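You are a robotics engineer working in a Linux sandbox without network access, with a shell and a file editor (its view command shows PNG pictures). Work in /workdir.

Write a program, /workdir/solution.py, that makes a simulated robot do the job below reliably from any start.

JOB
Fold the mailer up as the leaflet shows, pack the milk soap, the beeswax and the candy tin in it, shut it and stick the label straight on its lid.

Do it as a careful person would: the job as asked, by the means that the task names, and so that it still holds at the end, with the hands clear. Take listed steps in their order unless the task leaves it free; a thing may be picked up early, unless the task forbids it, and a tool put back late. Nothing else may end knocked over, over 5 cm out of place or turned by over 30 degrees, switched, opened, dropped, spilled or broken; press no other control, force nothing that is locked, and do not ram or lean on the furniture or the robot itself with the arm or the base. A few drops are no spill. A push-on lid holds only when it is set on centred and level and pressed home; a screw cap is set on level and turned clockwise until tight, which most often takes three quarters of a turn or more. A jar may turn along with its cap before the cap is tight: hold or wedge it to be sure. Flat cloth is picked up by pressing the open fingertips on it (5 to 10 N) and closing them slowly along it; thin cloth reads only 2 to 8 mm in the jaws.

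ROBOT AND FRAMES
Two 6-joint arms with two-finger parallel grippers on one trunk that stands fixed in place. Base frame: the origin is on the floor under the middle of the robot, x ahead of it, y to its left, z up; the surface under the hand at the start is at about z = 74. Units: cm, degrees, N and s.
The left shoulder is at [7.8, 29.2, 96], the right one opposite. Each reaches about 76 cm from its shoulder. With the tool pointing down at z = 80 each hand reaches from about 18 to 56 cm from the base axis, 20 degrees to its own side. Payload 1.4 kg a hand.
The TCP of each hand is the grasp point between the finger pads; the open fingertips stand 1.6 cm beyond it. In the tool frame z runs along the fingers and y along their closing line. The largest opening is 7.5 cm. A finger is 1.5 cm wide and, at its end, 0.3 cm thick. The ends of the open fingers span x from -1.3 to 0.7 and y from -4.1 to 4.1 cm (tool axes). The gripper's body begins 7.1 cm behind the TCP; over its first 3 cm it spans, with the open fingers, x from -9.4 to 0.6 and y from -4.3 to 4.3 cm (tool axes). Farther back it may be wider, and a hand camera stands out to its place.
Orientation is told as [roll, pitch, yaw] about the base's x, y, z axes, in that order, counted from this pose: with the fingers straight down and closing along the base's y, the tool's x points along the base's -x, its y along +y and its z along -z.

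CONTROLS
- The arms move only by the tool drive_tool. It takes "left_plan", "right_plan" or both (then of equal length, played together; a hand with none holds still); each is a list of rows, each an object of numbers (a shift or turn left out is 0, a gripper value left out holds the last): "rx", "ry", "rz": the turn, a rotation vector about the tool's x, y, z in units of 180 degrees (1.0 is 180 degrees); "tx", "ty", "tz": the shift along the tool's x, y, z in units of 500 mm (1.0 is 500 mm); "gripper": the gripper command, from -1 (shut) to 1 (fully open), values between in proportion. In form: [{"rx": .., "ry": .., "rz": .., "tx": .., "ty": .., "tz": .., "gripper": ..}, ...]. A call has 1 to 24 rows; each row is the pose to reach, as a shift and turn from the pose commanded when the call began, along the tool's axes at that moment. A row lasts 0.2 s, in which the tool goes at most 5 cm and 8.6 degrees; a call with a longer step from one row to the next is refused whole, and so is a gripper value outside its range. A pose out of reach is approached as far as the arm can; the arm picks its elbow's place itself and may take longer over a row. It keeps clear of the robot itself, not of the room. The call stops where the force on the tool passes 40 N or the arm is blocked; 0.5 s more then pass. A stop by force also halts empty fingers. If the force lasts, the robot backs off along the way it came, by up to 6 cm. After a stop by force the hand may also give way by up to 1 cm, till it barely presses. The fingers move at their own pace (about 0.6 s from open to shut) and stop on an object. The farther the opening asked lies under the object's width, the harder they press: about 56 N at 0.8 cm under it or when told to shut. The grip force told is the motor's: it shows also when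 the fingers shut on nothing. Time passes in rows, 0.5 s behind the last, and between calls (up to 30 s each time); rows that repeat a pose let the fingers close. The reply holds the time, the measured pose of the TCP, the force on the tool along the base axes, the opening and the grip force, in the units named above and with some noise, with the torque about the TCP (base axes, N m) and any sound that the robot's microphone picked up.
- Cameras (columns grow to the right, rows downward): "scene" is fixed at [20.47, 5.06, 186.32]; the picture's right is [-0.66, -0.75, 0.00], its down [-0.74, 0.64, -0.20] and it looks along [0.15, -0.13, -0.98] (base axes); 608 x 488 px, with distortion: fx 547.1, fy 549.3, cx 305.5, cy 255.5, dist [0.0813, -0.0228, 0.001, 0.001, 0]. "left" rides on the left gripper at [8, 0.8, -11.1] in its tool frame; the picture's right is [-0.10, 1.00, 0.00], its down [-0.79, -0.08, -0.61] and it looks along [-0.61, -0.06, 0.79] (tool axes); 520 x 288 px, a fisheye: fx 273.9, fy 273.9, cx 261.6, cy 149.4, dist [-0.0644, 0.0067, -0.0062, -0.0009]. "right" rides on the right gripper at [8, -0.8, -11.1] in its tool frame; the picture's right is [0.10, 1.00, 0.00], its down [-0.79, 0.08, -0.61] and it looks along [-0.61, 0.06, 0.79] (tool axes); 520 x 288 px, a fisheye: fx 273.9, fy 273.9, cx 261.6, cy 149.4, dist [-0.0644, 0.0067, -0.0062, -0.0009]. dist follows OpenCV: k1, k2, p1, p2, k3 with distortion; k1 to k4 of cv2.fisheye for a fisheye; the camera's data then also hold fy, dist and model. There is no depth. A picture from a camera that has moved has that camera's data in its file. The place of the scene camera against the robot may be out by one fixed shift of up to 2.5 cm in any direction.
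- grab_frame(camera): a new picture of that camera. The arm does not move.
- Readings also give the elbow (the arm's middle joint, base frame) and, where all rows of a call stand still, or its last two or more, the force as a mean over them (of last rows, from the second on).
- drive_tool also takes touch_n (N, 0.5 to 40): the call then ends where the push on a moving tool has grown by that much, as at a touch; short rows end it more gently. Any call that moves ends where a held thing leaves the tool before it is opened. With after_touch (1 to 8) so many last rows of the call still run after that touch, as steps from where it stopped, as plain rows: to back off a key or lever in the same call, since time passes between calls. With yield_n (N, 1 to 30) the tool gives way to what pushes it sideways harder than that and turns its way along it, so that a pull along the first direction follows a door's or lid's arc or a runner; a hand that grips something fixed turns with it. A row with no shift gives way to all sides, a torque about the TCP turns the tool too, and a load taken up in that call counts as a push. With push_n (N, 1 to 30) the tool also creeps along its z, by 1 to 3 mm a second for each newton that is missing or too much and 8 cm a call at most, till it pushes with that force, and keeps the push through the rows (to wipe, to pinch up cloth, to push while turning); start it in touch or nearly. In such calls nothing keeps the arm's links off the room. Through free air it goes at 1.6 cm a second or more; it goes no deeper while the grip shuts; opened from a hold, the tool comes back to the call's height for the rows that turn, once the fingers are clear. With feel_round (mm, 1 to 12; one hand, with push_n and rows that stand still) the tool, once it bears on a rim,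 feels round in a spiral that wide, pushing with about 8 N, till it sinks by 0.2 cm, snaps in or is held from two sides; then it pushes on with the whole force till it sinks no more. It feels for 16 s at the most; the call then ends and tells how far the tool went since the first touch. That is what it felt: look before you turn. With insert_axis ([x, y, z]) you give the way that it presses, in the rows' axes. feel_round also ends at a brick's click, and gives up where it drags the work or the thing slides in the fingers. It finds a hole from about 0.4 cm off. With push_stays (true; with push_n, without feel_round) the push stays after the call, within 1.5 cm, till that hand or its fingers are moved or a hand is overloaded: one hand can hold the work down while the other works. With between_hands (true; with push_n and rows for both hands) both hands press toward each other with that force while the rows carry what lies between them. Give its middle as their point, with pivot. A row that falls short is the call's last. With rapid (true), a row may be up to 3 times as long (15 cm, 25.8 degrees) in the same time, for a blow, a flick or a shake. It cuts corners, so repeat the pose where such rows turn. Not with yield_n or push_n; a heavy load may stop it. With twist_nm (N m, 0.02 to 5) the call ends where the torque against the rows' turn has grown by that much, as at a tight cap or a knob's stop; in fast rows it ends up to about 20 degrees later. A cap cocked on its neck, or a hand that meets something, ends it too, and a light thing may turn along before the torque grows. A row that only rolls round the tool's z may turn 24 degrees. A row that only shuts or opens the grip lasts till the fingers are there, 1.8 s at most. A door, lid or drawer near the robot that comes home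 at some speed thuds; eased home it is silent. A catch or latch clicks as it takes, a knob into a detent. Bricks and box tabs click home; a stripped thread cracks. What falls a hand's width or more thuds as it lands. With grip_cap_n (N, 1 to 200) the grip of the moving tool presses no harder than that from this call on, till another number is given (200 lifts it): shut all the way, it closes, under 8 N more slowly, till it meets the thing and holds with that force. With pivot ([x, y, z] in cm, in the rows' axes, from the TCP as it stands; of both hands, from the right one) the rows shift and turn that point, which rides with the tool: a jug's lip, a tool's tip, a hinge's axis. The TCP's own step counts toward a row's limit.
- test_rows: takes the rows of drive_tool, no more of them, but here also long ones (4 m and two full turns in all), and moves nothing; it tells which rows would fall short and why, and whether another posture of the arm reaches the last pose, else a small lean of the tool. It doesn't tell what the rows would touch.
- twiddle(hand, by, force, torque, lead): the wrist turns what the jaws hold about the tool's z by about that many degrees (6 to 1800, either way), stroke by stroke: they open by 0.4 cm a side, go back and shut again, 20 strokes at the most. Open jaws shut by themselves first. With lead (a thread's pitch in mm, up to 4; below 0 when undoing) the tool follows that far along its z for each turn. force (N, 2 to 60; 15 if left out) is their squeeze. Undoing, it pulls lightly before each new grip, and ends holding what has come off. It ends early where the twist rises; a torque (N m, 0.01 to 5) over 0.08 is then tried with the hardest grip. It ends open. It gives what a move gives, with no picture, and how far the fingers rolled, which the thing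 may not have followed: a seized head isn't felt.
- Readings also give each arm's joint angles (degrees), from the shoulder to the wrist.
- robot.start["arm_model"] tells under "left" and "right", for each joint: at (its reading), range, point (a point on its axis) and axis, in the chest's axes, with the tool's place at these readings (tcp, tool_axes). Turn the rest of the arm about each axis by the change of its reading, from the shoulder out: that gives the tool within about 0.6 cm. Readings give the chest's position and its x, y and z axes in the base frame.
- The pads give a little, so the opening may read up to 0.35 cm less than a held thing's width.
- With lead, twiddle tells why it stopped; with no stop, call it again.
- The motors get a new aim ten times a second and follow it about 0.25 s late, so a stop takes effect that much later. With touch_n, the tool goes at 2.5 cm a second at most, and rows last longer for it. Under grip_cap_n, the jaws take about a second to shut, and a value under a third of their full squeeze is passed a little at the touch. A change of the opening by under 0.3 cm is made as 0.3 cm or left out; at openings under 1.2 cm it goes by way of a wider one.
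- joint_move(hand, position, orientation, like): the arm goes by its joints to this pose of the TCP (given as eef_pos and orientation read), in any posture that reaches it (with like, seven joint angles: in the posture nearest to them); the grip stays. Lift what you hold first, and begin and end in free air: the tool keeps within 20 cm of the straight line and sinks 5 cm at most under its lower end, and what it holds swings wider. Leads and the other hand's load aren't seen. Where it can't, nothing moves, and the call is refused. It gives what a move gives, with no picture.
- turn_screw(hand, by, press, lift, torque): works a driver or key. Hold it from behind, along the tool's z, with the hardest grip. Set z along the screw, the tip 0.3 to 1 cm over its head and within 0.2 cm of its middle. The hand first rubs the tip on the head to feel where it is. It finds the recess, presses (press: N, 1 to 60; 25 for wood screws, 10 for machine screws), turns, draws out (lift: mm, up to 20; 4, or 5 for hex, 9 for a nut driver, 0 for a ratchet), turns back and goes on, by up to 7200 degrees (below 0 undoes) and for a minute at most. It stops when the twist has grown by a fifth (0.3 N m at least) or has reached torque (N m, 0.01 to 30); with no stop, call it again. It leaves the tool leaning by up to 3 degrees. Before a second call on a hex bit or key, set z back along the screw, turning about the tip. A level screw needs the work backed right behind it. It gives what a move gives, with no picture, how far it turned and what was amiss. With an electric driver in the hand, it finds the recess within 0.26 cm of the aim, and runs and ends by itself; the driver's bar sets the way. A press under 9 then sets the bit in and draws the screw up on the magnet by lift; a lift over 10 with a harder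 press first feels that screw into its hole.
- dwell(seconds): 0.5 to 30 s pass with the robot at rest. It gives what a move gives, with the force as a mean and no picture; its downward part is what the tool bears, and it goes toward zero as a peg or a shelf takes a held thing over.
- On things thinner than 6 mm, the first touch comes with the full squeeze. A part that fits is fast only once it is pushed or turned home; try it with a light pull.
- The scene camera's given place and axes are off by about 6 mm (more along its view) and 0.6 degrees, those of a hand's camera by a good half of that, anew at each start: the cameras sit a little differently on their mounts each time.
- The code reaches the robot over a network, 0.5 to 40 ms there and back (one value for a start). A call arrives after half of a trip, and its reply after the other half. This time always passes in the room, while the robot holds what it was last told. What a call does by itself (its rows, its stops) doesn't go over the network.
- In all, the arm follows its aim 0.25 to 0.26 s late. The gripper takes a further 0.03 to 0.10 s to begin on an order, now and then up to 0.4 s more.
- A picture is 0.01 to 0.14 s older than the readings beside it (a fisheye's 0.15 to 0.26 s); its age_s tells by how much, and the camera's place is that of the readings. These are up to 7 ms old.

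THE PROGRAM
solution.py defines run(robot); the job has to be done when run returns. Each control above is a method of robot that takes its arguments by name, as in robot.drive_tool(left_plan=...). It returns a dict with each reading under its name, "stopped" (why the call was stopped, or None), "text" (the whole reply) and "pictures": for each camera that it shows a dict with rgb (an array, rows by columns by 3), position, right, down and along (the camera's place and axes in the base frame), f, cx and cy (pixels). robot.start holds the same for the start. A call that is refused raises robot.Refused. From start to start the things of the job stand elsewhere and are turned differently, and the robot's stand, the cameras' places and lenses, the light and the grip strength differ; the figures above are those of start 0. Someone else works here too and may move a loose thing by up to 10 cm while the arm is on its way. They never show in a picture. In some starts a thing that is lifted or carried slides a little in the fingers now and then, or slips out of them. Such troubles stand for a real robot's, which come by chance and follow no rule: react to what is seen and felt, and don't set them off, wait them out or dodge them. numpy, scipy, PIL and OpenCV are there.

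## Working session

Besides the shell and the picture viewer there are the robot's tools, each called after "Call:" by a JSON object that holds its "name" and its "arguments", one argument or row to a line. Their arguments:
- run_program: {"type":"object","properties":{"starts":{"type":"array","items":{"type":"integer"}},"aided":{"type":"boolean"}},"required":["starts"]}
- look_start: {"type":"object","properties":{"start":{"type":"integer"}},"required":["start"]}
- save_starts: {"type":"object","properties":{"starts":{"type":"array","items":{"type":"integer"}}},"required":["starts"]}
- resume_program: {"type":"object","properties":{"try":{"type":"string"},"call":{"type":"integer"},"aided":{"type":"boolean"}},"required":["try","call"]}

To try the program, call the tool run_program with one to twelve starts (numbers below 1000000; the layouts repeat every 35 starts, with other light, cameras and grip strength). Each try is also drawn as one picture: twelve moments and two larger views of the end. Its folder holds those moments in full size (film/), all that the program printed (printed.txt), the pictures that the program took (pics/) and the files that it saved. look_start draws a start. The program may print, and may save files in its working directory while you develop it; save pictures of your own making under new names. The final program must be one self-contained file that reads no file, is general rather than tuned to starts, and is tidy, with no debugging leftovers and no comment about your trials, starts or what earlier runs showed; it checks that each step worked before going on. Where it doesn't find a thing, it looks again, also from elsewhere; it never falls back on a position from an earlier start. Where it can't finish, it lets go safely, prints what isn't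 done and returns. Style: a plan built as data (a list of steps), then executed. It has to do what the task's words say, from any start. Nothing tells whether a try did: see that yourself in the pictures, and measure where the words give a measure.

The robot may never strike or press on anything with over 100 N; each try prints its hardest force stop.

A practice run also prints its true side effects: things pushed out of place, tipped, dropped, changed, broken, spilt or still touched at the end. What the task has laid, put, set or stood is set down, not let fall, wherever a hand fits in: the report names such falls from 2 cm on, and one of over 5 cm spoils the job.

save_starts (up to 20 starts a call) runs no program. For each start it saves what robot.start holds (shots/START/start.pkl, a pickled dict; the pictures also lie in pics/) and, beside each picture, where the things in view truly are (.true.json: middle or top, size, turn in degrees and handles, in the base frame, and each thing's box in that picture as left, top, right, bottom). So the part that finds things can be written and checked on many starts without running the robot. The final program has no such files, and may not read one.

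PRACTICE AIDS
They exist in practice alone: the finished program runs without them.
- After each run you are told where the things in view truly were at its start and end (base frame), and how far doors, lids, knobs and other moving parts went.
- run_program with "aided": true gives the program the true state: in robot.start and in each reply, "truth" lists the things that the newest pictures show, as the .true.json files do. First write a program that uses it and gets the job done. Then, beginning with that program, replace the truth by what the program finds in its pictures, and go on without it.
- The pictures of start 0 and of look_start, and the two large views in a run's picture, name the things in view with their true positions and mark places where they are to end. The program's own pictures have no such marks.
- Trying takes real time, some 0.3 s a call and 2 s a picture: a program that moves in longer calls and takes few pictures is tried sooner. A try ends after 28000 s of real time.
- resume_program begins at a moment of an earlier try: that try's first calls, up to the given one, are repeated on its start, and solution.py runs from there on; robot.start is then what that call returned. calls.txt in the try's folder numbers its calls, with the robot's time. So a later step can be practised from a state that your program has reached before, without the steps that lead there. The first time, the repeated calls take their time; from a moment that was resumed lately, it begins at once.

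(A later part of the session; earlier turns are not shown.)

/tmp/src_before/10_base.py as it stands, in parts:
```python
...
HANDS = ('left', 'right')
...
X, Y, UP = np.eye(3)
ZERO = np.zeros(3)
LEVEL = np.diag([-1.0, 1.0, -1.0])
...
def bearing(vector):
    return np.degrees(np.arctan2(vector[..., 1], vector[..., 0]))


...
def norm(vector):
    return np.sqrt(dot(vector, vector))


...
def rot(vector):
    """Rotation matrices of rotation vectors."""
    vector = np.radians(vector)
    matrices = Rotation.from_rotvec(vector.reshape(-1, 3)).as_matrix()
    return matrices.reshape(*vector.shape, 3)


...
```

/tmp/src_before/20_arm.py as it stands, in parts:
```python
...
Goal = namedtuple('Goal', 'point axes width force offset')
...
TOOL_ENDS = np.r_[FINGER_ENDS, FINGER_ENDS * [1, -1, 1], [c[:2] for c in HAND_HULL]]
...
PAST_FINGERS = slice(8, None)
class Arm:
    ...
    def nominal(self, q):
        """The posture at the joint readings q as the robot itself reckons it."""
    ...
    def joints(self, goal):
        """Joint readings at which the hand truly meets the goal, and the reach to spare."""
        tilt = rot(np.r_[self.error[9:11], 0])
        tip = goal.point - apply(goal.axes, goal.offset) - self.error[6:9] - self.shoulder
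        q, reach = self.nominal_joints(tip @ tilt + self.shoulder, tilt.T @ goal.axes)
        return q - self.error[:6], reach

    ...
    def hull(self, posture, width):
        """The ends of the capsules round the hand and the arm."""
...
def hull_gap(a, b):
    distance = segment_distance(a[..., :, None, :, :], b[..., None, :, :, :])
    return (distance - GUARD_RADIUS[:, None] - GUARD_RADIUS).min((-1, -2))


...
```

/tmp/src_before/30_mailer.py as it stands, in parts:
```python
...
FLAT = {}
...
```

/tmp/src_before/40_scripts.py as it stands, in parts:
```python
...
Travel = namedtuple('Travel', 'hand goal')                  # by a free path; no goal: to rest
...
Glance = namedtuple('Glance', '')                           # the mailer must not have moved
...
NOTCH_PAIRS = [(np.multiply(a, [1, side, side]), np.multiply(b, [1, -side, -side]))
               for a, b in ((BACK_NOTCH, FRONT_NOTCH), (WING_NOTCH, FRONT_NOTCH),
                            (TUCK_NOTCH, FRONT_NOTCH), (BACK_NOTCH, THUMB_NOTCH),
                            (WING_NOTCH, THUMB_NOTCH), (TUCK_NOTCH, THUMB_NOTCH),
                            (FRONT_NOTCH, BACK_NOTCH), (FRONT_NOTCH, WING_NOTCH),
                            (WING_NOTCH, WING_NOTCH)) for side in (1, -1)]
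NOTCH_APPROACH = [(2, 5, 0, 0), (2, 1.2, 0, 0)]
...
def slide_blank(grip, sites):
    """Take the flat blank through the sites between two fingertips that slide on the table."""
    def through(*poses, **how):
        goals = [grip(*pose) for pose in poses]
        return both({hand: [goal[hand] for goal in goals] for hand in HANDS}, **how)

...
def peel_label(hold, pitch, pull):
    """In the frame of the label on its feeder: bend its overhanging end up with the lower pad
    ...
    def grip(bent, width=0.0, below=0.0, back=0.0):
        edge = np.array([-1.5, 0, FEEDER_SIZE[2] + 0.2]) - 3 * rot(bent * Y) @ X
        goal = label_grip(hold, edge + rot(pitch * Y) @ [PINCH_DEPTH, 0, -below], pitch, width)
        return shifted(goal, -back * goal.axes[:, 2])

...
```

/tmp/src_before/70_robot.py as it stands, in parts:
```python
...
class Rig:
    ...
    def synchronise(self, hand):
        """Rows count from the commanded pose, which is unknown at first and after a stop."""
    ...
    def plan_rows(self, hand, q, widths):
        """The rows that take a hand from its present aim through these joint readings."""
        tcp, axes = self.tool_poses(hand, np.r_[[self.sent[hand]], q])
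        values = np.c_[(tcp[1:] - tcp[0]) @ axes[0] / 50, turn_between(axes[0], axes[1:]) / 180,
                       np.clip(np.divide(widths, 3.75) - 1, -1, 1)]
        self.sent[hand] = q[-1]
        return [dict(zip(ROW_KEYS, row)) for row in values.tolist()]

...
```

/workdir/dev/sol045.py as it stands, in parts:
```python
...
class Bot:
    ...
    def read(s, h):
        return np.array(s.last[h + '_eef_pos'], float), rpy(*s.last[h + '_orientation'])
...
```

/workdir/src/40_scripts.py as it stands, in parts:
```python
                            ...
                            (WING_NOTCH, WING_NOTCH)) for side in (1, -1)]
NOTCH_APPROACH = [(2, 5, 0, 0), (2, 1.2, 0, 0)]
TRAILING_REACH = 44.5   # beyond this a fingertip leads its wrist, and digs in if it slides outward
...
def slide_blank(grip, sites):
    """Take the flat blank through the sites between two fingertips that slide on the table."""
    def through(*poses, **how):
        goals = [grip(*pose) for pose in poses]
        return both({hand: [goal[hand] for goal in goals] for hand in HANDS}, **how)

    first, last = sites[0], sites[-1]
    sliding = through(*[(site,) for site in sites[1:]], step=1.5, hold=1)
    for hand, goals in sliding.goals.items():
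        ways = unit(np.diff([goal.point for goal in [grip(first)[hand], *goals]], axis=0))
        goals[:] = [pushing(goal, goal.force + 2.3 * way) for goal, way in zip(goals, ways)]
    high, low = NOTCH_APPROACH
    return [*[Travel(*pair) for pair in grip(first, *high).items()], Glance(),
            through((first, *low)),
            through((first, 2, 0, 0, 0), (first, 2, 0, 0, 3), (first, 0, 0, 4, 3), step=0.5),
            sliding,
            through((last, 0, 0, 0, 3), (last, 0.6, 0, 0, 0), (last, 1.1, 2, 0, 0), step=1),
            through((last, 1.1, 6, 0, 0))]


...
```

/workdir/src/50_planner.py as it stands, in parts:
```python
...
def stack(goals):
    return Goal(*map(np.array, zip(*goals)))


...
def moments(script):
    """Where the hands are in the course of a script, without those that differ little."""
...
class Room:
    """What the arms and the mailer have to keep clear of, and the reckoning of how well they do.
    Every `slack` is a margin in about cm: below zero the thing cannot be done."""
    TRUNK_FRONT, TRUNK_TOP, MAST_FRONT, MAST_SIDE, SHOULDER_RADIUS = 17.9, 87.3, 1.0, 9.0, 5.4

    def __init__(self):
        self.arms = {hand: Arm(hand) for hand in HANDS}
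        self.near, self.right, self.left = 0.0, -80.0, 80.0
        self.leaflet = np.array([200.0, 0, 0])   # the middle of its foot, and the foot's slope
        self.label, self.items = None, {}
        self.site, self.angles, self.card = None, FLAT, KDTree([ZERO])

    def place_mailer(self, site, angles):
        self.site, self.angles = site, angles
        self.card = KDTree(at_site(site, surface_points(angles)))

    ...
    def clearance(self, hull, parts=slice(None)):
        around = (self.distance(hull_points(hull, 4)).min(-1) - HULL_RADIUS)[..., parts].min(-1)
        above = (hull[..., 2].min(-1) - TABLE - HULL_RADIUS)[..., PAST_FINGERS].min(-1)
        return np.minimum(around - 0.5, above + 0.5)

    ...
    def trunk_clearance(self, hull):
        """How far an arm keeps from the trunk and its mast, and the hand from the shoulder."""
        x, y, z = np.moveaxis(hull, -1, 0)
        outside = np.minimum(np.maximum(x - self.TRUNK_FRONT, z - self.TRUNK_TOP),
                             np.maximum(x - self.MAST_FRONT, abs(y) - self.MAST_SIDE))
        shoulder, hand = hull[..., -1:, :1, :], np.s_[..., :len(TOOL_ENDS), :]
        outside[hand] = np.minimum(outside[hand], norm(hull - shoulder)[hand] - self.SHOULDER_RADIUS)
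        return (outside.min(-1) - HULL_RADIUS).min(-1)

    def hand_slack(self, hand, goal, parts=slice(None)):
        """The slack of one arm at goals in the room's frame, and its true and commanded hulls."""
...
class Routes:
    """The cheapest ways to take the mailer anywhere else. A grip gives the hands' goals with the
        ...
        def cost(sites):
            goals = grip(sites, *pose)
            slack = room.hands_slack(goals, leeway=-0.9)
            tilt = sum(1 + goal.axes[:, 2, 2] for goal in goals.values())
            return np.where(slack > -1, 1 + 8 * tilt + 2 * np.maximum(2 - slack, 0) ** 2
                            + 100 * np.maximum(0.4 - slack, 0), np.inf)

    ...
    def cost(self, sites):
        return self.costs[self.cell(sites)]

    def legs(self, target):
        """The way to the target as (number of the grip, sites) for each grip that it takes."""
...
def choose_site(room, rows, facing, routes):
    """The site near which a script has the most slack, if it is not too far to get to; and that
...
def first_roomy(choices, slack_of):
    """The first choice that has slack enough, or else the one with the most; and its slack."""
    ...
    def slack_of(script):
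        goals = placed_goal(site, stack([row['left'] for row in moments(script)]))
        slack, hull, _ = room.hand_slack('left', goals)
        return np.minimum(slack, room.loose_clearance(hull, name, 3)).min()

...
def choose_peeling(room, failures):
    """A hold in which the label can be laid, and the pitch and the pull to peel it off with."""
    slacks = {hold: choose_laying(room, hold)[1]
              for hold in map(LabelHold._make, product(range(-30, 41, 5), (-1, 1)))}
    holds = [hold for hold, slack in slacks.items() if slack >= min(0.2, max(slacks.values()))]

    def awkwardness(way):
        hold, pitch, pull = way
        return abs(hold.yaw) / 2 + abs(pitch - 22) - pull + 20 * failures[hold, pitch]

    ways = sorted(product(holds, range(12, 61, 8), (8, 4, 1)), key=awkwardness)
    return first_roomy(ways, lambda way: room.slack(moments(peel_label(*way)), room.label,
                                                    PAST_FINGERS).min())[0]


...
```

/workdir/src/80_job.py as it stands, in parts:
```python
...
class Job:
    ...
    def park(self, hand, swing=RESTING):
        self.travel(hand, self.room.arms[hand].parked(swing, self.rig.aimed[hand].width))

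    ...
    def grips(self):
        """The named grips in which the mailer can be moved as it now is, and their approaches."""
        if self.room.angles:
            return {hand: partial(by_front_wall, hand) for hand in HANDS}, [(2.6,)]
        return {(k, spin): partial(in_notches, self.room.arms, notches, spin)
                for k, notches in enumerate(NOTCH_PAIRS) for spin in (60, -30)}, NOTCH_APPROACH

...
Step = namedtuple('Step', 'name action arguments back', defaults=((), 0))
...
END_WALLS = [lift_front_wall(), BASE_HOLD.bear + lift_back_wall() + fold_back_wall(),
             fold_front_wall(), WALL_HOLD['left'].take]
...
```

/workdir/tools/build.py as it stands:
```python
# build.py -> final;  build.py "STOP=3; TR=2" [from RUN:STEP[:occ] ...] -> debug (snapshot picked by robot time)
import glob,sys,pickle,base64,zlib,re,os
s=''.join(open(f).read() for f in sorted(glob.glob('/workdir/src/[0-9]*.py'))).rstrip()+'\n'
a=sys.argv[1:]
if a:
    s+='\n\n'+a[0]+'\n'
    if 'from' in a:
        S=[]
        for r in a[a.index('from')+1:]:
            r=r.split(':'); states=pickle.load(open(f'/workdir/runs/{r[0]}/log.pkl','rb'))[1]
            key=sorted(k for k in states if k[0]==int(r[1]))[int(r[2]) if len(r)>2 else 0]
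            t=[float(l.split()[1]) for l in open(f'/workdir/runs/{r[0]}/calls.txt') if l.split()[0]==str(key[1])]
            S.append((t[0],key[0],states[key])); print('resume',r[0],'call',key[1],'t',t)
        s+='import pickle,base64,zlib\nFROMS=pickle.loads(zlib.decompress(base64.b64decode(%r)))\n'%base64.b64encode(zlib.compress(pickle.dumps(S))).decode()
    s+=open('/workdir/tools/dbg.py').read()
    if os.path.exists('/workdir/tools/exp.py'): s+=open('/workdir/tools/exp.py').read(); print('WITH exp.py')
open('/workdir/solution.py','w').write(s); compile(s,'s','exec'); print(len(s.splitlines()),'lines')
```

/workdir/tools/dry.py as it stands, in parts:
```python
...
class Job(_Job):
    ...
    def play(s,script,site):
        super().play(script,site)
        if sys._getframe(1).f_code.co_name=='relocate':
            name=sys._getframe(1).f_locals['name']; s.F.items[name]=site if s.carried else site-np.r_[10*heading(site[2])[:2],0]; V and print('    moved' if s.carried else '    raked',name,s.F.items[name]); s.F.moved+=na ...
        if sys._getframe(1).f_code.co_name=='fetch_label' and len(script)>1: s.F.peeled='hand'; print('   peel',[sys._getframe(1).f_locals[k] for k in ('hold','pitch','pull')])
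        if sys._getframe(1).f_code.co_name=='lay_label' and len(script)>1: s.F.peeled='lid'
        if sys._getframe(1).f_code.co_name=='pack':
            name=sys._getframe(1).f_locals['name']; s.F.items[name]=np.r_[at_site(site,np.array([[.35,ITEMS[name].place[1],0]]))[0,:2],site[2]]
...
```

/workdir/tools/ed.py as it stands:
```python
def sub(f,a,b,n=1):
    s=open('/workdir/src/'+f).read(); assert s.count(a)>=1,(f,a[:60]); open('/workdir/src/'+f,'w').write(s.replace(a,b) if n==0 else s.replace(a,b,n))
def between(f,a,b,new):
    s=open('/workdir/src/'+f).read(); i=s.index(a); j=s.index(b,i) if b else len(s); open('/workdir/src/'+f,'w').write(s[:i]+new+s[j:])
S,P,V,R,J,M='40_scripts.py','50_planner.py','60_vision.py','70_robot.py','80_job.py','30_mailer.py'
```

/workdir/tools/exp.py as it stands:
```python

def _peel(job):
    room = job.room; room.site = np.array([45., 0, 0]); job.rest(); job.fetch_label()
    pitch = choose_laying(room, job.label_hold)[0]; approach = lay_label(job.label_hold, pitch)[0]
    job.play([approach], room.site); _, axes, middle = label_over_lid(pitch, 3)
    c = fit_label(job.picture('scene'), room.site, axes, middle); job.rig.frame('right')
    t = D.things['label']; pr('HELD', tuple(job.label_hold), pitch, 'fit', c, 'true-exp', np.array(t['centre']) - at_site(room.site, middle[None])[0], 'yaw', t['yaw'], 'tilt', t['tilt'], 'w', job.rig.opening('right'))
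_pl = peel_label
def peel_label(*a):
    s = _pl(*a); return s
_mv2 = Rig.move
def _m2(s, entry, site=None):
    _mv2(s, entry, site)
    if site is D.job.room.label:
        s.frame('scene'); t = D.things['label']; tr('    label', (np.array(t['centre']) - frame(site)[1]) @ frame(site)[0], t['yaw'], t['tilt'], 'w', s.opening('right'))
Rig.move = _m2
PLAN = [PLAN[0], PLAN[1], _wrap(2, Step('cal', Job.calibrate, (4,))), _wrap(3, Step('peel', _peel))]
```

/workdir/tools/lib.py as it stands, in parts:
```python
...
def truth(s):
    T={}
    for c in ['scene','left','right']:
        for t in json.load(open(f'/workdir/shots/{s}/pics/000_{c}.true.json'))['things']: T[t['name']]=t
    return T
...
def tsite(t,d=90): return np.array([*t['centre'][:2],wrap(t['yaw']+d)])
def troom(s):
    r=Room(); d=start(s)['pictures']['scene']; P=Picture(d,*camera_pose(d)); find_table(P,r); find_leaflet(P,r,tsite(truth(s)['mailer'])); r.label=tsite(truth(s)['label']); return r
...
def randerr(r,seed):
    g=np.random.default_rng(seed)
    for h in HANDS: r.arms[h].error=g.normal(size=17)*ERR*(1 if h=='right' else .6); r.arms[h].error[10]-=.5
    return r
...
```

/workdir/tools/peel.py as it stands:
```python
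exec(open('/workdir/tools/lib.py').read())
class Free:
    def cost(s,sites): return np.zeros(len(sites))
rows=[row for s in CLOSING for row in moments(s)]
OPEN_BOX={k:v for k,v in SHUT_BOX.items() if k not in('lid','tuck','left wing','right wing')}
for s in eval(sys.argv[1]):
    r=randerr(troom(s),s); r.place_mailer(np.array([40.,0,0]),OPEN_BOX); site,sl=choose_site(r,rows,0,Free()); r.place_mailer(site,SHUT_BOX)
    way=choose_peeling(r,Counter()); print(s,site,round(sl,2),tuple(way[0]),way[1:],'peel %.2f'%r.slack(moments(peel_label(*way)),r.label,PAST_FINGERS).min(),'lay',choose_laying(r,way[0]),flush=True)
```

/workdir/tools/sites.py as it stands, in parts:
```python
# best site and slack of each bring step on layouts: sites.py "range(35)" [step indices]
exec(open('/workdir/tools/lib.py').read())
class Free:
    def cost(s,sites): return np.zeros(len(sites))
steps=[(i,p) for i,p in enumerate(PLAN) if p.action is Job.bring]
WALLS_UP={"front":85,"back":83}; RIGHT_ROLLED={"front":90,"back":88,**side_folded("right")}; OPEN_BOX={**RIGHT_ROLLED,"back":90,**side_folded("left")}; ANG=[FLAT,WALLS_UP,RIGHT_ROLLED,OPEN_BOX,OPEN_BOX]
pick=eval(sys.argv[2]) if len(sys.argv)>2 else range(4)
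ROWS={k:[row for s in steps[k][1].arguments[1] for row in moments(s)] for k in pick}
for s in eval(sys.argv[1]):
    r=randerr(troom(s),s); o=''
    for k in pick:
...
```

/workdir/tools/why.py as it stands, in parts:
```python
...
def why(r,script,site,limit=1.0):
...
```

```bash
cd /workdir; cat > /tmp/e6.py <<'EOF'
exec(open('/workdir/tools/ed.py').read())
sub(P,'''        shoulder, hand = hull[..., -1:, :1, :], np.s_[..., :len(TOOL_ENDS), :]
        outside[hand] = np.minimum(outside[hand], norm(hull - shoulder)[hand] - self.SHOULDER_RADIUS)
''','''        off_shoulder = norm(hull - hull[..., -1:, :1, :]) - self.SHOULDER_RADIUS
        hand = np.s_[..., :len(TOOL_ENDS), :]
        outside[hand] = np.minimum(outside[hand], off_shoulder[hand])
''')
EOF
python3 /tmp/e6.py; cat > tools/turn.py <<'EOF'
exec(open('/workdir/tools/lib.py').read())
rows=[row for s in END_WALLS for row in moments(s)]
for s in eval(sys.argv[1]):
    r=randerr(troom(s),s); r.place_mailer(tsite(truth(s)['mailer']),FLAT); t=time.time()
    ways=list(product(range(len(NOTCH_PAIRS)),(60,-30))); grips=[partial(in_notches,r.arms,NOTCH_PAIRS[k],sp) for k,sp in ways]
    routes=Routes(r,grips,NOTCH_APPROACH,[0]*len(grips)); target,sl=choose_site(r,rows,90,routes); t=time.time()-t; o=''
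    for g,sites in routes.legs(target):
        m=moments(slide_blank(grips[g],sites)); G={h:stack([row[h] for row in m if len(row)==2]) for h in HANDS}
        H=[r.hand_slack(h,G[h]) for h in HANDS]
        o+=' | %s→%s sl%.1f gap%.1f'%(ways[g],sites[-1].round().astype(int),min(H[0][0].min(),H[1][0].min()),hull_gap(H[0][2],H[1][2]).min())
    print(s,r.site.round().astype(int),'e%.0f %.0fs c%.0f s%.1f'%(r.near,t,routes.cost(target),sl),o,flush=True)
EOF
sleep 60; tail -20 /tmp/sites.txt; (python3 tools/turn.py "range(0,35,2)" > /tmp/turn0.txt &); python3 tools/turn.py "range(1,35,2)"; sleep 15; cat /tmp/turn0.txt
```

```text
 8 e26  | [42  4 90]  1.00 | [44  8  0]  1.00 | [50  0 12]  1.00 | [44  0  0]  0.95
 9 e15  | [42 16 96]  0.81 | [42  6  6]  1.00 | [50  2 12]  1.00 | [46  0  0]  1.00
10 e18  | [42 14 96]  0.92 | [38 16 12]  0.16 | [48 -4  6]  1.00 | [46 -4  0]  0.30
11 e20  | [42  8 90]  1.00 | [40 12  6]  1.00 | [44 -8  0]  1.00 | [44 -2  0]  0.38
12 e29  | [42 -4 90]  1.00 | [44  6  0]  1.00 | [50 -2 12]  1.00 | [44  0  0]  1.00
13 e21  | [42 16 96]  0.12 | [36 20 18]  0.05 | [54  2 18]  1.00 | [46  2  0]  1.00
14 e19  | [40  0 90]  1.00 | [44  6  0]  1.00 | [50 -2 12]  1.00 | [46  0  0]  1.00
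15 e16  | [42 16 96]  1.00 | [40 12  6]  1.00 | [46  0  6]  1.00 | [44  2  0]  1.00
16 e34  | [48  6 90]  1.00 | [42 10  0]  1.00 | [46 -4  6]  1.00 | [46  0  0]  1.00
17 e16  | [40 12 90]  0.56 | [40 12  6]  1.00 | [50  0 12]  1.00 | [44  0  0]  1.00
18 e20  | [42  6 96]  1.00 | [44  8  0]  1.00 | [50  2 12]  1.00 | [44 -2  0]  0.77
19 e30  | [44  8 96]  1.00 | [42 10  0]  1.00 | [50 -2 12]  1.00 | [44 -4  0]  0.91
20 e25  | [40 14 96]  1.00 | [40 16  0] -0.18 | [52  4 18]  1.00 | [44  2  0]  1.00
21 e30  | [46  6 90]  1.00 | [42 10  0]  1.00 | [50  0 12]  1.00 | [44  0  0]  1.00
22 e26  | [44 10 90]  1.00 | [40 14  6]  1.00 | [48 -4  6]  1.00 | [46 -6  0]  0.01
23 e20  | [42 12 90]  1.00 | [44  8  0]  1.00 | [48 -4  6]  1.00 | [46 -4  0]  0.79
24 e28  | [42  0 90]  1.00 | [ 52   0 -12]  1.00 | [48 -4  6]  1.00 | [46 -2  0]  0.69
25 e16  | [42 16 96]  0.31 | [44  2  0]  1.00 | [48 -2  6]  1.00 | [46  0  0]  1.00
26 e36  | [48  4 90]  1.00 | [44 10  0]  1.00 | [46  2  6]  1.00 | [46  2  0] -0.01
27 e20  | [40  6 90]  1.00 | [40 12  6]  1.00 | [50  0 12]  1.00 | [44  0  0]  1.00
1 [25 -2 14] e15 37s c87 s1.0  | (16, -30)→[30 -2 14] sl2.5 gap2.1 | (4, 60)→[33 -2 62] sl3.1 gap11.5 | (11, 60)→[ 38   3 122] sl2.2 gap8.7 | (5, 60)→[42 16 96] sl0.5 gap7.5
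3 [ 45   5 -27] e30 29s c62 s1.0  | (0, 60)→[45  5 21] sl-0.2 gap3.3 | (10, 60)→[44  6 90] sl1.2 gap1.7
5 [ 32   1 -18] e16 19s c94 s-0.1  | (16, -30)→[28  1 18] sl0.5 gap4.1 | (4, 60)→[32  3 66] sl2.3 gap12.3 | (9, 60)→[38 14 90] sl2.4 gap2.2
7 [ 33 -16  16] e20 21s c49 s1.0  | (2, 60)→[33 -9 64] sl3.2 gap7.6 | (11, 60)→[40  4 90] sl2.4 gap10.1
9 [ 40  -9 142] e15 23s c42 s0.8  | (5, 60)→[42 16 96] sl1.1 gap8.3
11 [38  0 65] e20 25s c24 s1.0  | (10, 60)→[42  8 90] sl2.8 gap9.6
13 [38 10 -6] e21 27s c66 s0.2  | (2, 60)→[38 10 42] sl3.5 gap3.8 | (10, 60)→[40 14 90] sl1.5 gap7.8
15 [ 27  -1 -13] e16 28s c88 s1.0  | (16, -30)→[30 -1 11] sl3.3 gap5.5 | (4, 60)→[34  4 59] sl2.5 gap12.2 | (11, 60)→[ 37   4 119] sl2.7 gap8.2 | (5, 60)→[42 16 96] sl2.1 gap9.7
17 [30  7  4] e16 25s c67 s0.6  | (16, -30)→[30  2  4] sl1.6 gap6.8 | (4, 60)→[34  2 64] sl1.1 gap8.5 | (11, 60)→[40 12 90] sl3.0 gap7.6
19 [  50   -1 -127] e30 20s c64 s1.0  | (15, 60)→[  48    4 -163] sl2.7 gap6.1 | (3, 60)→[  43    4 -235] sl0.6 gap4.0 | (11, 60)→[  44    4 -264] sl2.6 gap11.2
21 [47 -4  7] e30 22s c30 s1.0  | (8, -30)→[44  2 84] sl1.7 gap4.7
23 [ 35   4 -19] e20 23s c74 s1.0  | (12, 60)→[35  4  5] sl4.0 gap5.0 | (2, 60)→[40  4 41] sl4.6 gap6.3 | (10, 60)→[42 12 90] sl2.9 gap8.2
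25 [ 28   2 -14] e16 21s c134 s0.3  | (16, -30)→[31  0 10] sl2.7 gap4.8 | (4, 60)→[33  2 70] sl2.6 gap11.5 | (11, 60)→[ 38   2 118] sl3.9 gap10.5 | (5, 60)→[42 16 96] sl0.5 gap8.8
27 [36  7 28] e20 21s c49 s1.0  | (4, 60)→[36  7 52] sl3.2 gap12.2 | (10, 60)→[40  6 90] sl3.6 gap12.1
29 [ 41 -16 -12] e31 26s c66 s1.0  | (12, -30)→[ 41 -11   0] sl2.9 gap13.9 | (0, -30)→[44 -1 36] sl2.0 gap17.7 | (10, -30)→[44 -2 96] sl1.1 gap13.2
31 [44 -6 18] e30 31s c24 s1.0  | (8, -30)→[44  2 90] sl1.3 gap6.4
33 [27  7  4] e14 23s c60 s0.3  | (16, -30)→[27  2 16] sl1.8 gap5.5 | (4, 60)→[35  2 64] sl2.1 gap11.8 | (11, 60)→[38  8 90] sl3.4 gap8.8
0 [33  0 13] e20 39s c43 s1.0  | (2, -30)→[40  0 37] sl2.1 gap14.9 | (10, -30)→[42  8 90] sl2.4 gap12.4
2 [38  9  0] e26 30s c40 s1.0  | (2, 60)→[41  7 36] sl3.3 gap5.9 | (10, 60)→[44  8 90] sl2.6 gap7.4
4 [ 39 -11 122] e18 27s c31 s1.0  | (11, 60)→[40 10 90] sl4.1 gap11.6
6 [ 36  12 -13] e20 28s c44 s1.0  | (2, -30)→[39 12 35] sl-0.5 gap4.6 | (10, 60)→[42  6 90] sl3.2 gap6.4
8 [ 43   5 -11] e26 27s c38 s1.0  | (0, 60)→[43  5 25] sl3.0 gap6.9 | (8, -30)→[42  6 90] sl2.0 gap3.7
10 [39  4 25] e18 25s c90 s0.9  | (10, -30)→[42 14 96] sl-0.5 gap7.6
12 [ 44   7 -35] e29 29s c53 s1.0  | (12, 60)→[44 -5  1] sl3.1 gap7.4 | (8, -30)→[44 -4 90] sl0.6 gap1.7
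14 [39 -8 58] e19 25s c21 s1.0  | (10, 60)→[40  0 90] sl4.7 gap11.8
16 [ 46  21 -17] e34 17s c97 s1.0  | (12, -30)→[ 49  18 -17] sl1.9 gap21.3 | (6, -30)→[49 16 67] sl0.7 gap4.0 | (10, -30)→[48  6 90] sl1.9 gap20.1
18 [ 42   0 122] e20 25s c19 s1.0  | (11, -30)→[42  4 96] sl2.1 gap22.2
20 [ 40   5 -10] e25 25s c48 s1.0  | (2, 60)→[40 13 26] sl3.1 gap6.5 | (10, 60)→[40 14 90] sl1.8 gap6.4
22 [  53    2 -170] e26 25s c34 s1.0  | (5, 60)→[  44   10 -270] sl1.2 gap3.3
24 [ 42  -6 -30] e28 24s c48 s1.0  | (12, -30)→[45 -6 -6] sl2.8 gap19.7 | (6, -30)→[44 -6 84] sl0.6 gap3.3
26 [ 45   2 -10] e36 16s c97 s1.0  | (12, -30)→[ 47  -2 -10] sl2.5 gap16.9 | (0, -30)→[47 -2 38] sl0.9 gap14.2 | (10, -30)→[48  4 90] sl0.5 gap14.4
28 [39 -1 -9] e18 35s c70 s1.0  | (0, -30)→[39 -1 39] sl2.1 gap14.2 | (10, 60)→[42  8 90] sl3.5 gap8.0
30 [ 47 -13  32] e30 27s c25 s1.0  | (8, 60)→[46 -2 90] sl2.9 gap2.1
```

```bash
cd /workdir; mv tools/exp.py dev/exp_peel.py; tail -8 /tmp/sites.txt; sed -i "s/sys._getframe(1).f_code.co_name=='fetch_label' and len(script)>1/sys._getframe(1).f_code.co_name=='fetch_label' and len(script)>1/" tools/dry.py; (python3 tools/dry.py "[15]" > /tmp/d15.txt 2>&1 &); python3 tools/dry.py "[10]"; sleep 10; cat /tmp/d15.txt
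```

```text
27 e20  | [40  6 90]  1.00 | [40 12  6]  1.00 | [50  0 12]  1.00 | [44  0  0]  1.00
28 e18  | [42 12 90]  1.00 | [40 12  6]  1.00 | [50  2 12]  1.00 | [44  0  0]  1.00
29 e31  | [44 -2 96]  1.00 | [ 50   0 -12]  1.00 | [50  2 12]  1.00 | [44  0  0]  0.94
30 e30  | [46  0 90]  1.00 | [ 50   0 -12]  1.00 | [50  0 12]  1.00 | [44  0  0]  1.00
31 e30  | [44  8 90]  1.00 | [ 52  -4 -18]  1.00 | [48 -4  6]  1.00 | [44 -2  0]  1.00
32 e30  | [44  4 90]  1.00 | [42 10  0]  1.00 | [48 -4  6]  1.00 | [44  0  0]  1.00
33 e14  | [38  8 90]  0.30 | [40 14  6]  1.00 | [44 -6  0]  1.00 | [44  0  0]  1.00
34 e24  | [42 12 90]  1.00 | [38 16 12]  0.85 | [50  2 12]  1.00 | [46  0  0]  0.95
 turn the blank across the table              94s cpu 30.3 trunk/M -0.8
   peel [LabelHold(yaw=-5, side=-1), 20, 8]
The label lies 0.1 cm off the middle of the lid, turned by 0 degrees.
The mailer is folded, packed, shut and labelled.
== 10 sim 916s cpu 77s calls 371 pics 75 [42 14 96] [38 16 12] [50  4 12] [46 -4  0] [46 -4  0] mbc
```

```bash
cd /workdir; cat /tmp/d15.txt; cat > /tmp/t3.py <<'EOF'
exec(open('/workdir/tools/why.py').read().split("if __name__")[0])
rows=[row for s in END_WALLS for row in moments(s)]
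for s in (10,6,3):
    r=randerr(troom(s),s); r.place_mailer(tsite(truth(s)['mailer']),FLAT)
    ways=list(product(range(len(NOTCH_PAIRS)),(60,-30))); grips=[partial(in_notches,r.arms,NOTCH_PAIRS[k],sp) for k,sp in ways]
    routes=Routes(r,grips,NOTCH_APPROACH,[0]*len(grips)); target,sl=choose_site(r,rows,90,routes)
    for g,sites in routes.legs(target):
        print(s,ways[g],r.site,r.label,sites.round().astype(int).tolist())
        for k,row in enumerate(moments(slide_blank(grips[g],sites))):
            T={}
            for h,gl in row.items():
                sl,true,told=r.hand_slack(h,gl); T[h[0]]=(round(float(sl),1),round(float(r.trunk_clearance(told)),1),round(float(r.clearance(true)),1))
            if min(v[0] for v in T.values())<.5: print('   ',k,{h[0]:g.point.round().tolist() for h,g in row.items()},T)
EOF
python3 /tmp/t3.py
```

```text
10 (10, -30) [38.7  4.4 25. ] [ 45.7 -25.5  -6. ] [[39, 4, 25], [39, 5, 31], [39, 6, 37], [40, 7, 43], [40, 8, 49], [40, 8, 55], [40, 9, 60], [41, 10, 66], [41, 11, 72], [41, 12, 78], [41, 12, 84], [42, 13, 90], [42, 14, 96]]
    3 {'l': [57.0, 24.0, 74.0], 'r': [26.0, -1.0, 74.0]} {'l': (2.9, 4.7, 9.1), 'r': (-0.4, -0.4, 8.2)}
    4 {'l': [57.0, 23.0, 74.0], 'r': [27.0, -1.0, 74.0]} {'l': (2.9, 4.7, 9.1), 'r': (-0.5, -0.5, 8.2)}
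6 (2, -30) [ 36.1  11.7 -13. ] [ 44.5 -33.4  -1. ] [[36, 12, -13], [36, 12, -8], [36, 12, -2], [36, 12, 3], [36, 12, 8], [36, 12, 14], [36, 12, 19], [36, 12, 24], [36, 12, 30], [36, 12, 35], [37, 12, 35], [38, 12, 35], [39, 12, 35]]
    3 {'l': [52.0, 21.0, 74.0], 'r': [25.0, -2.0, 74.0]} {'l': (2.8, 4.7, 8.9), 'r': (-0.5, -0.5, 8.2)}
6 (10, 60) [ 36.1  11.7 -13. ] [ 44.5 -33.4  -1. ] [[39, 12, 35], [39, 11, 40], [39, 11, 46], [40, 10, 52], [40, 9, 57], [40, 9, 62], [41, 8, 68], [41, 8, 74], [41, 7, 79], [42, 7, 84], [42, 6, 90]]
3 (0, 60) [ 45.    4.7 -27. ] [ 43.3 -34.2 -13. ] [[45, 5, -27], [45, 5, -22], [45, 5, -16], [45, 5, -11], [45, 5, -6], [45, 5, 0], [45, 5, 5], [45, 5, 10], [45, 5, 16], [45, 5, 21]]
    3 {'l': [59.0, 16.0, 74.0], 'r': [31.0, -6.0, 74.0]} {'l': (3.2, 4.7, 8.3), 'r': (-0.2, 4.7, 8.4)}
3 (10, 60) [ 45.    4.7 -27. ] [ 43.3 -34.2 -13. ] [[45, 5, 21], [45, 5, 27], [45, 5, 32], [45, 5, 38], [45, 5, 44], [45, 5, 50], [44, 5, 56], [44, 5, 61], [44, 6, 67], [44, 6, 73], [44, 6, 78], [44, 6, 84], [44, 6, 90]]
```

```bash
cd /workdir; cat /tmp/d15.txt; cat > /tmp/e7.py <<'EOF'
exec(open('/workdir/tools/ed.py').read())
sub(S,"NOTCH_APPROACH = [(2, 5, 0, 0), (2, 1.2, 0, 0)]","NOTCH_APPROACH = [(2, 5, 0, 0), (2, 0, 0, 3)]   # above a notch's mouth, and pressed down in it")
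sub(S,'''    high, low = NOTCH_APPROACH
    return [*[Travel(*pair) for pair in grip(first, *high).items()], Glance(),
            through((first, *low)),
            through((first, 2, 0, 0, 0), (first, 2, 0, 0, 3), (first, 0, 0, 4, 3), step=0.5),
            sliding,
''','''    above, down = NOTCH_APPROACH
    return [*[Travel(*pair) for pair in grip(first, *above).items()], Glance(),
            through((first, 2, 1.2, 0, 0)),
            through((first, 2, 0, 0, 0), (first, *down), (first, 0, 0, 4, 3), step=0.5), sliding,
''')
EOF
python3 /tmp/e7.py; (python3 tools/turn.py "[10,6,3,26,16,24,12,25,1,5,33]" > /tmp/turn0.txt 2>&1 &); python3 tools/dry.py "[15]"; sleep 100; cat /tmp/turn0.txt
```

```text
   peel [LabelHold(yaw=35, side=1), 60, 8]
 peel the label off                           14s cpu  3.5 trunk/M -0.7
The label lies 0.1 cm off the middle of the lid, turned by 0 degrees.
The mailer is folded, packed, shut and labelled.
== 15 sim 951s cpu 119s calls 382 pics 79 [42 14 96] [40 14  6] [46  0  6] [44  2  0] [44  2  0] mbc
   peel [LabelHold(yaw=35, side=1), 60, 8]
 peel the label off                           14s cpu  3.4 trunk/M -0.7
The label lies 0.1 cm off the middle of the lid, turned by 0 degrees.
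The mailer is folded, packed, shut and labelled.
== 15 sim 951s cpu 120s calls 382 pics 79 [42 14 96] [40 14  6] [46  0  6] [44  2  0] [44  2  0] mbc
10 [39  4 25] e18 38s c98 s0.9  | (4, 60)→[39  4 49] sl3.7 gap10.0 | (10, 60)→[42 14 96] sl1.9 gap8.9
6 [ 36  12 -13] e20 43s c46 s1.0  | (2, 60)→[39 12 35] sl0.9 gap4.4 | (10, 60)→[42  6 90] sl3.2 gap6.4
3 [ 45   5 -27] e30 28s c73 s1.0  | (12, 60)→[ 45   2 -15] sl3.0 gap8.8 | (0, 60)→[45  2 33] sl2.4 gap7.3 | (10, 60)→[44  6 90] sl2.5 gap6.2
26 [ 45   2 -10] e36 17s c102 s1.0  | (12, 60)→[ 47  -2 -10] sl3.7 gap5.4 | (0, 60)→[47 -2 38] sl0.9 gap5.6 | (10, -30)→[48  4 90] sl0.5 gap14.4
16 [ 46  21 -17] e34 21s c99 s1.0  | (12, -30)→[ 49  16 -17] sl1.9 gap21.3 | (6, -30)→[49 16 55] sl0.7 gap3.2 | (10, -30)→[48  6 90] sl1.9 gap16.8
24 [ 42  -6 -30] e28 33s c48 s1.0  | (12, -30)→[45 -6 -6] sl2.8 gap19.7 | (6, -30)→[44 -6 84] sl0.6 gap3.3
12 [ 44   7 -35] e29 28s c56 s1.0  | (12, 60)→[44 -5  1] sl3.1 gap7.4 | (8, -30)→[44 -4 90] sl0.6 gap1.7
25 [ 28   2 -14] e16 27s c135 s0.3  | (16, -30)→[31  0 10] sl2.7 gap4.8 | (4, 60)→[33  2 70] sl2.6 gap11.5 | (11, 60)→[ 38   2 118] sl3.9 gap10.5 | (5, 60)→[42 16 96] sl0.5 gap8.8
```

```bash
cd /workdir; cat > /tmp/e8.py <<'EOF'
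exec(open('/workdir/tools/ed.py').read())
sub(P,'''    ways = sorted(product(holds, range(12, 61, 8), (8, 4, 1)), key=awkwardness)
    return first_roomy(ways, lambda way: room.slack(moments(peel_label(*way)), room.label,
                                                    PAST_FINGERS).min())[0]
''','''    def slack_of(way):
        slack = room.slack(moments(peel_label(*way)), room.label, PAST_FINGERS)
        return slack.min() - failures[way[:2]] / 2

    ways = sorted(product(holds, range(12, 61, 8), (8, 4, 1)), key=awkwardness)
    return first_roomy(ways, slack_of)[0]
''')
EOF
python3 /tmp/e8.py; cat > tools/exp.py <<'EOF'

def _probe(job):
    rig, arm = job.rig, job.room.arms['right']
    for h in HANDS: rig.synchronise(h)
    job.park('right', 60); sent = rig.sent['right']
    for x, y in ((10, -56), (10, -52), (10, -49), (10, -46), (10, -44), (16, -46), (17, -44), (18, -44), (19, -44), (19, -20), (18, -18), (17, -16), (14, -14)):
        zs = np.arange(94, 80, -1.0); b = bearing(np.array([x - 6, y + 30.]))
        g = stack([Goal(np.array([x, y, z]), rot((b + 180 * 0) * UP) @ LEVEL @ rot(90 * UP * 0), 0.0, ZERO, ZERO) for z in zs])
        q = arm.joints(g)[0]; rows = rig.plan_rows('right', q, 0 * zs); rig.sent['right'] = sent
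        t = rig.robot.test_rows(right_plan=rows)['text']; hull = arm.hull(arm.nominal(q), 0 * zs)
        print(x, y, t[:170].replace('\n', ' '), '| model', job.room.trunk_clearance(hull).round(1).tolist())
PLAN = [Step('probe', _probe)]
EOF
python3 tools/build.py "STOP=99; TR=1; TMAX=330"
```

```text
WITH exp.py
2687 lines
```

Call:
{"name": "run_program", "arguments": {
  "starts": [15],
  "aided": true
}}

```text
start 15: the program ran to its end; ended at 6 s after 16 calls; force stops 0; side effects: none; picture: runs/061_start15/film.png
truly, at the start (base frame, cm): mailer middle [27.0, -1.0, 74.1], turned -103.0 degrees; milk soap middle [36.4, 34.8, 75.0], turned -71.0 degrees; mailer inside top [27.4, -1.1, 74.3], turned -103.0 degrees; beeswax middle [47.6, 21.1, 74.8], turned 63.0 degrees; candy tin middle [42.6, 49.2, 74.9], turned 32.0 degrees; label middle [30.4, -32.9, 81.5], turned -90.0 degrees; mailer right outer wall middle [24.2, -13.3, 74.1], turned to -0.0 degrees (shut 90.0, open 0.0); mailer back wall middle [35.7, -3.0, 74.1], turned to -0.0 degrees (shut 90.0, open 0.0); mailer right back ear middle [33.0, -14.2, 74.1], turned to 0.0 degrees (shut 90.0, open 0.0); mailer right wall top middle [23.4, -16.8, 74.1], turned to 0.0 degrees (shut 90.0, open 0.0); mailer front wall middle [18.3, 0.9, 74.1], turned to 0.0 degrees (shut 90.0, open 0.0); mailer right front ear middle [15.9, -10.3, 74.1], turned to -0.0 degrees (shut 90.0, open 0.0); mailer left inner wall middle [31.3, 18.2, 74.1], turned to 0.0 degrees (shut 90.0, open 0.0); mailer right inner wall middle [22.7, -20.3, 74.1], turned to 0.0 degrees (shut 90.0, open 0.0); mailer left wall top middle [30.5, 14.8, 74.1], turned to 0.0 degrees (shut 90.0, open 0.0); mailer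 lid middle [44.2, -4.9, 74.1], turned to -0.0 degrees (shut 90.0, open 0.0)
truly, at the end (base frame, cm): mailer middle [27.0, -1.0, 74.1], turned -103.0 degrees; milk soap middle [36.4, 34.8, 75.0], turned -71.0 degrees; mailer inside top [27.4, -1.1, 74.3], turned -103.0 degrees; beeswax middle [47.6, 21.1, 74.8], turned 63.0 degrees; candy tin middle [42.6, 49.2, 74.9], turned 32.0 degrees; label middle [30.4, -32.9, 81.5], turned -90.0 degrees; mailer left inner wall middle [31.3, 18.2, 74.1], turned to 0.0 degrees (shut 90.0, open 0.0); mailer left wall top middle [30.5, 14.8, 74.1], turned to 0.0 degrees (shut 90.0, open 0.0); mailer left outer wall middle [29.7, 11.3, 74.1], turned to -0.0 degrees (shut 90.0, open 0.0); mailer left front ear middle [20.9, 12.1, 74.1], turned to -0.0 degrees (shut 90.0, open 0.0); mailer left back ear middle [38.0, 8.3, 74.1], turned to 0.0 degrees (shut 90.0, open 0.0); label feeder middle [34.2, -32.9, 77.7], turned -90.0 degrees; mailer left lid wing middle [46.5, 5.5, 74.1], turned to 0.0 degrees (shut 90.0, open 0.0); mailer front wall middle [18.3, 0.9, 74.1], turned to 0.0 degrees (shut 90.0, open 0.0); mailer back wall middle [35.7, -3.0, 74.1], turned to -0.0 degrees (shut 90.0, open 0.0); mailer right inner wall middle [22.7, -20.3, 74.1], turned to 0.0 degrees (shut 90.0, open 0.0)
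truly, parts that move: mailer right outer wall turns from 90 (shut) to 0 (open) degrees: -0 at the start, -0 to -0 on the way, -0 at the end; mailer back wall turns from 90 (shut) to 0 (open) degrees: -0 at the start, -0 to -0 on the way, -0 at the end; mailer right back ear turns from 90 (shut) to 0 (open) degrees: 0 at the start, 0 to 0 on the way, 0 at the end; mailer right wall top turns from 90 (shut) to 0 (open) degrees: 0 at the start, 0 to 0 on the way, 0 at the end; mailer front wall turns from 90 (shut) to 0 (open) degrees: 0 at the start, 0 to 0 on the way, 0 at the end; mailer right front ear turns from 90 (shut) to 0 (open) degrees: -0 at the start, -0 to -0 on the way, -0 at the end; mailer left inner wall turns from 90 (shut) to 0 (open) degrees: 0 at the start, 0 to 0 on the way, 0 at the end; mailer right inner wall turns from 90 (shut) to 0 (open) degrees: 0 at the start, 0 to 0 on the way, 0 at the end
 model [4.7, 4.7, 4.7, 3.7, 2.7, 1.7, 0.6, -0.3, -1.4, -2.3, -3.3, -4.3, -5.3, -6.3]
10 -49 every row is in reach | model [4.7, 4.7, 4.6, 3.7, 2.6, 1.6, 0.6, -0.3, -1.3, -2.3, -3.4, -4.3, -5.3, -6.3]
10 -46 right hand would fall short: row 11, 12, 13, 14 (row 11: the arm would meet the robot's body; short by 1.1 cm and 0.0 degrees; no clear posture reaches the last pose from | model [4.7, 4.6, 3.8, 2.9, 2.1, 1.3, 0.6, -0.3, -1.4, -2.4, -3.3, -4.3, -5.4, -6.4]
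10 -44 right hand would fall short: row 6, 7, 8, 9, 10, 11, 12, 13, 14 (row 6: the arm would meet the robot's body; short by 0.4 cm and 0.0 degrees; no clear posture reaches the | model [4.7, 3.8, 2.9, 2.0, 1.1, 0.2, -0.6, -1.4, -2.1, -2.7, -3.4, -4.3, -5.3, -6.4]
16 -46 every row is in reach | model [4.7, 4.7, 4.6, 3.6, 2.7, 1.6, 0.7, -0.4, -1.4, -2.3, -2.4, -2.4, -2.4, -2.4]
17 -44 every row is in reach | model [4.7, 4.7, 4.5, 3.6, 2.7, 1.6, 0.7, -0.3, -1.4, -1.4, -1.4, -1.4, -1.4, -1.4]
18 -44 every row is in reach | model [4.7, 4.7, 4.6, 3.7, 2.6, 1.6, 0.7, -0.3, -0.4, -0.4, -0.4, -0.4, -0.4, -0.4]
19 -44 every row is in reach | model [4.7, 4.7, 4.6, 3.6, 2.6, 1.6, 0.6, 0.6, 0.6, 0.6, 0.6, 0.6, 0.6, 0.6]
19 -20 right hand would fall short: row 10, 11, 12, 13, 14 (row 10: the arm would meet the robot's body; short by 0.9 cm and 0.0 degrees; no clear posture reaches the last pose  | model [4.7, 4.6, 3.7, 2.9, 2.1, 1.3, 0.6, -0.1, -0.7, -1.1, -1.5, -1.6, -1.6, -1.5]
18 -18 right hand would fall short: row 10, 11, 12, 13, 14 (row 10: the arm would meet the robot's body; short by 0.9 cm and 0.0 degrees; no clear posture reaches the last pose  | model [4.7, 4.7, 4.0, 3.2, 2.4, 1.6, 0.6, -0.4, -0.4, -0.6, -0.9, -1.1, -1.1, -0.9]
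17 -16 right hand would fall short: row 10, 11, 12, 13, 14 (row 10: the arm would meet the robot's body; short by 0.9 cm and 0.0 degrees; no clear posture reaches the last pose  | model [4.7, 4.7, 4.5, 3.6, 2.7, 1.6, 0.7, -0.3, -1.4, -1.4, -1.4, -1.4, -1.4, -1.4]
14 -14 right hand would fall short: row 10, 11, 12, 13, 14 (row 10: the arm would meet the robot's body; short by 1.0 cm and 0.0 degrees; no clear posture reaches the last pose  | model [4.7, 4.7, 4.5, 3.6, 2.6, 1.7, 0.6, -0.3, -1.3, -2.3, -3.4, -4.3, -4.4, -4.4]
The mailer is folded, packed, shut and labelled.
   5 #16 END M[ 27.  -1. -13.] t0  milk soap inM [ 1.1 37.   1. ] yaw -58 tilt 0 beeswax inM [15.1 26.2  0.8] yaw 76 tilt 0 candy tin inM [ 3.9 52.4  0.9] yaw 45 tilt 0 label inM [ 10.5 -30.3   7.5] yaw 13 tilt 0
```

```bash
cd /workdir; mv tools/exp.py dev/exp_probe.py; sed -i 's/17.9, 87.3, 1.0, 9.0, 5.4/17.9, 87.3, 1.0, 9.0, 5.9/' src/50_planner.py; python3 tools/peel.py "[1,11,14,15,22,25]"; python3 tools/sites.py "[1,5,13,26]"; awk 'length>100{print FILENAME":"FNR": "$0}' src/*.py; rm -rf dev/src_062; cp -r src dev/src_062; python3 tools/build.py "STOP=99; TR=4; TMAX=1600"
```

```text
1 [46. -6.  0.] 0.12 (5, 1) (36, 4) peel 1.83 lay (25, np.float64(0.8601969804485918))
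11 [44. -2.  0.] 0.38 (0, -1) (52, 4) peel 0.40 lay (30, np.float64(1.8946256693354542))
14 [46.  0.  0.] 1.0 (15, 1) (52, 4) peel 0.53 lay (25, np.float64(0.3003828236570145))
15 [44.  2.  0.] 1.0 (-25, -1) (60, 4) peel -0.01 lay (30, np.float64(0.8935246655932503))
22 [46. -6.  0.] 0.01 (10, 1) (28, 8) peel 0.39 lay (30, np.float64(1.7233913256268139))
25 [46.  0.  0.] 1.0 (-20, -1) (20, 1) peel 0.45 lay (30, np.float64(1.8631919426697325))
 1 e15  | [42 16 96]  1.00 | [44  4  0]  1.00 | [50  0 12]  1.00 | [46 -6  0]  0.12
 5 e16  | [38 14 90] -0.09 | [40 16  6]  1.00 | [44 -4  0]  1.00 | [46  0  0]  1.00
13 e21  | [42 16 96]  0.12 | [36 20 18]  0.05 | [54  2 18]  1.00 | [46  2  0]  1.00
26 e36  | [48  4 90]  1.00 | [44 10  0]  1.00 | [46  2  6]  1.00 | [46  2  0] -0.01
2675 lines
```

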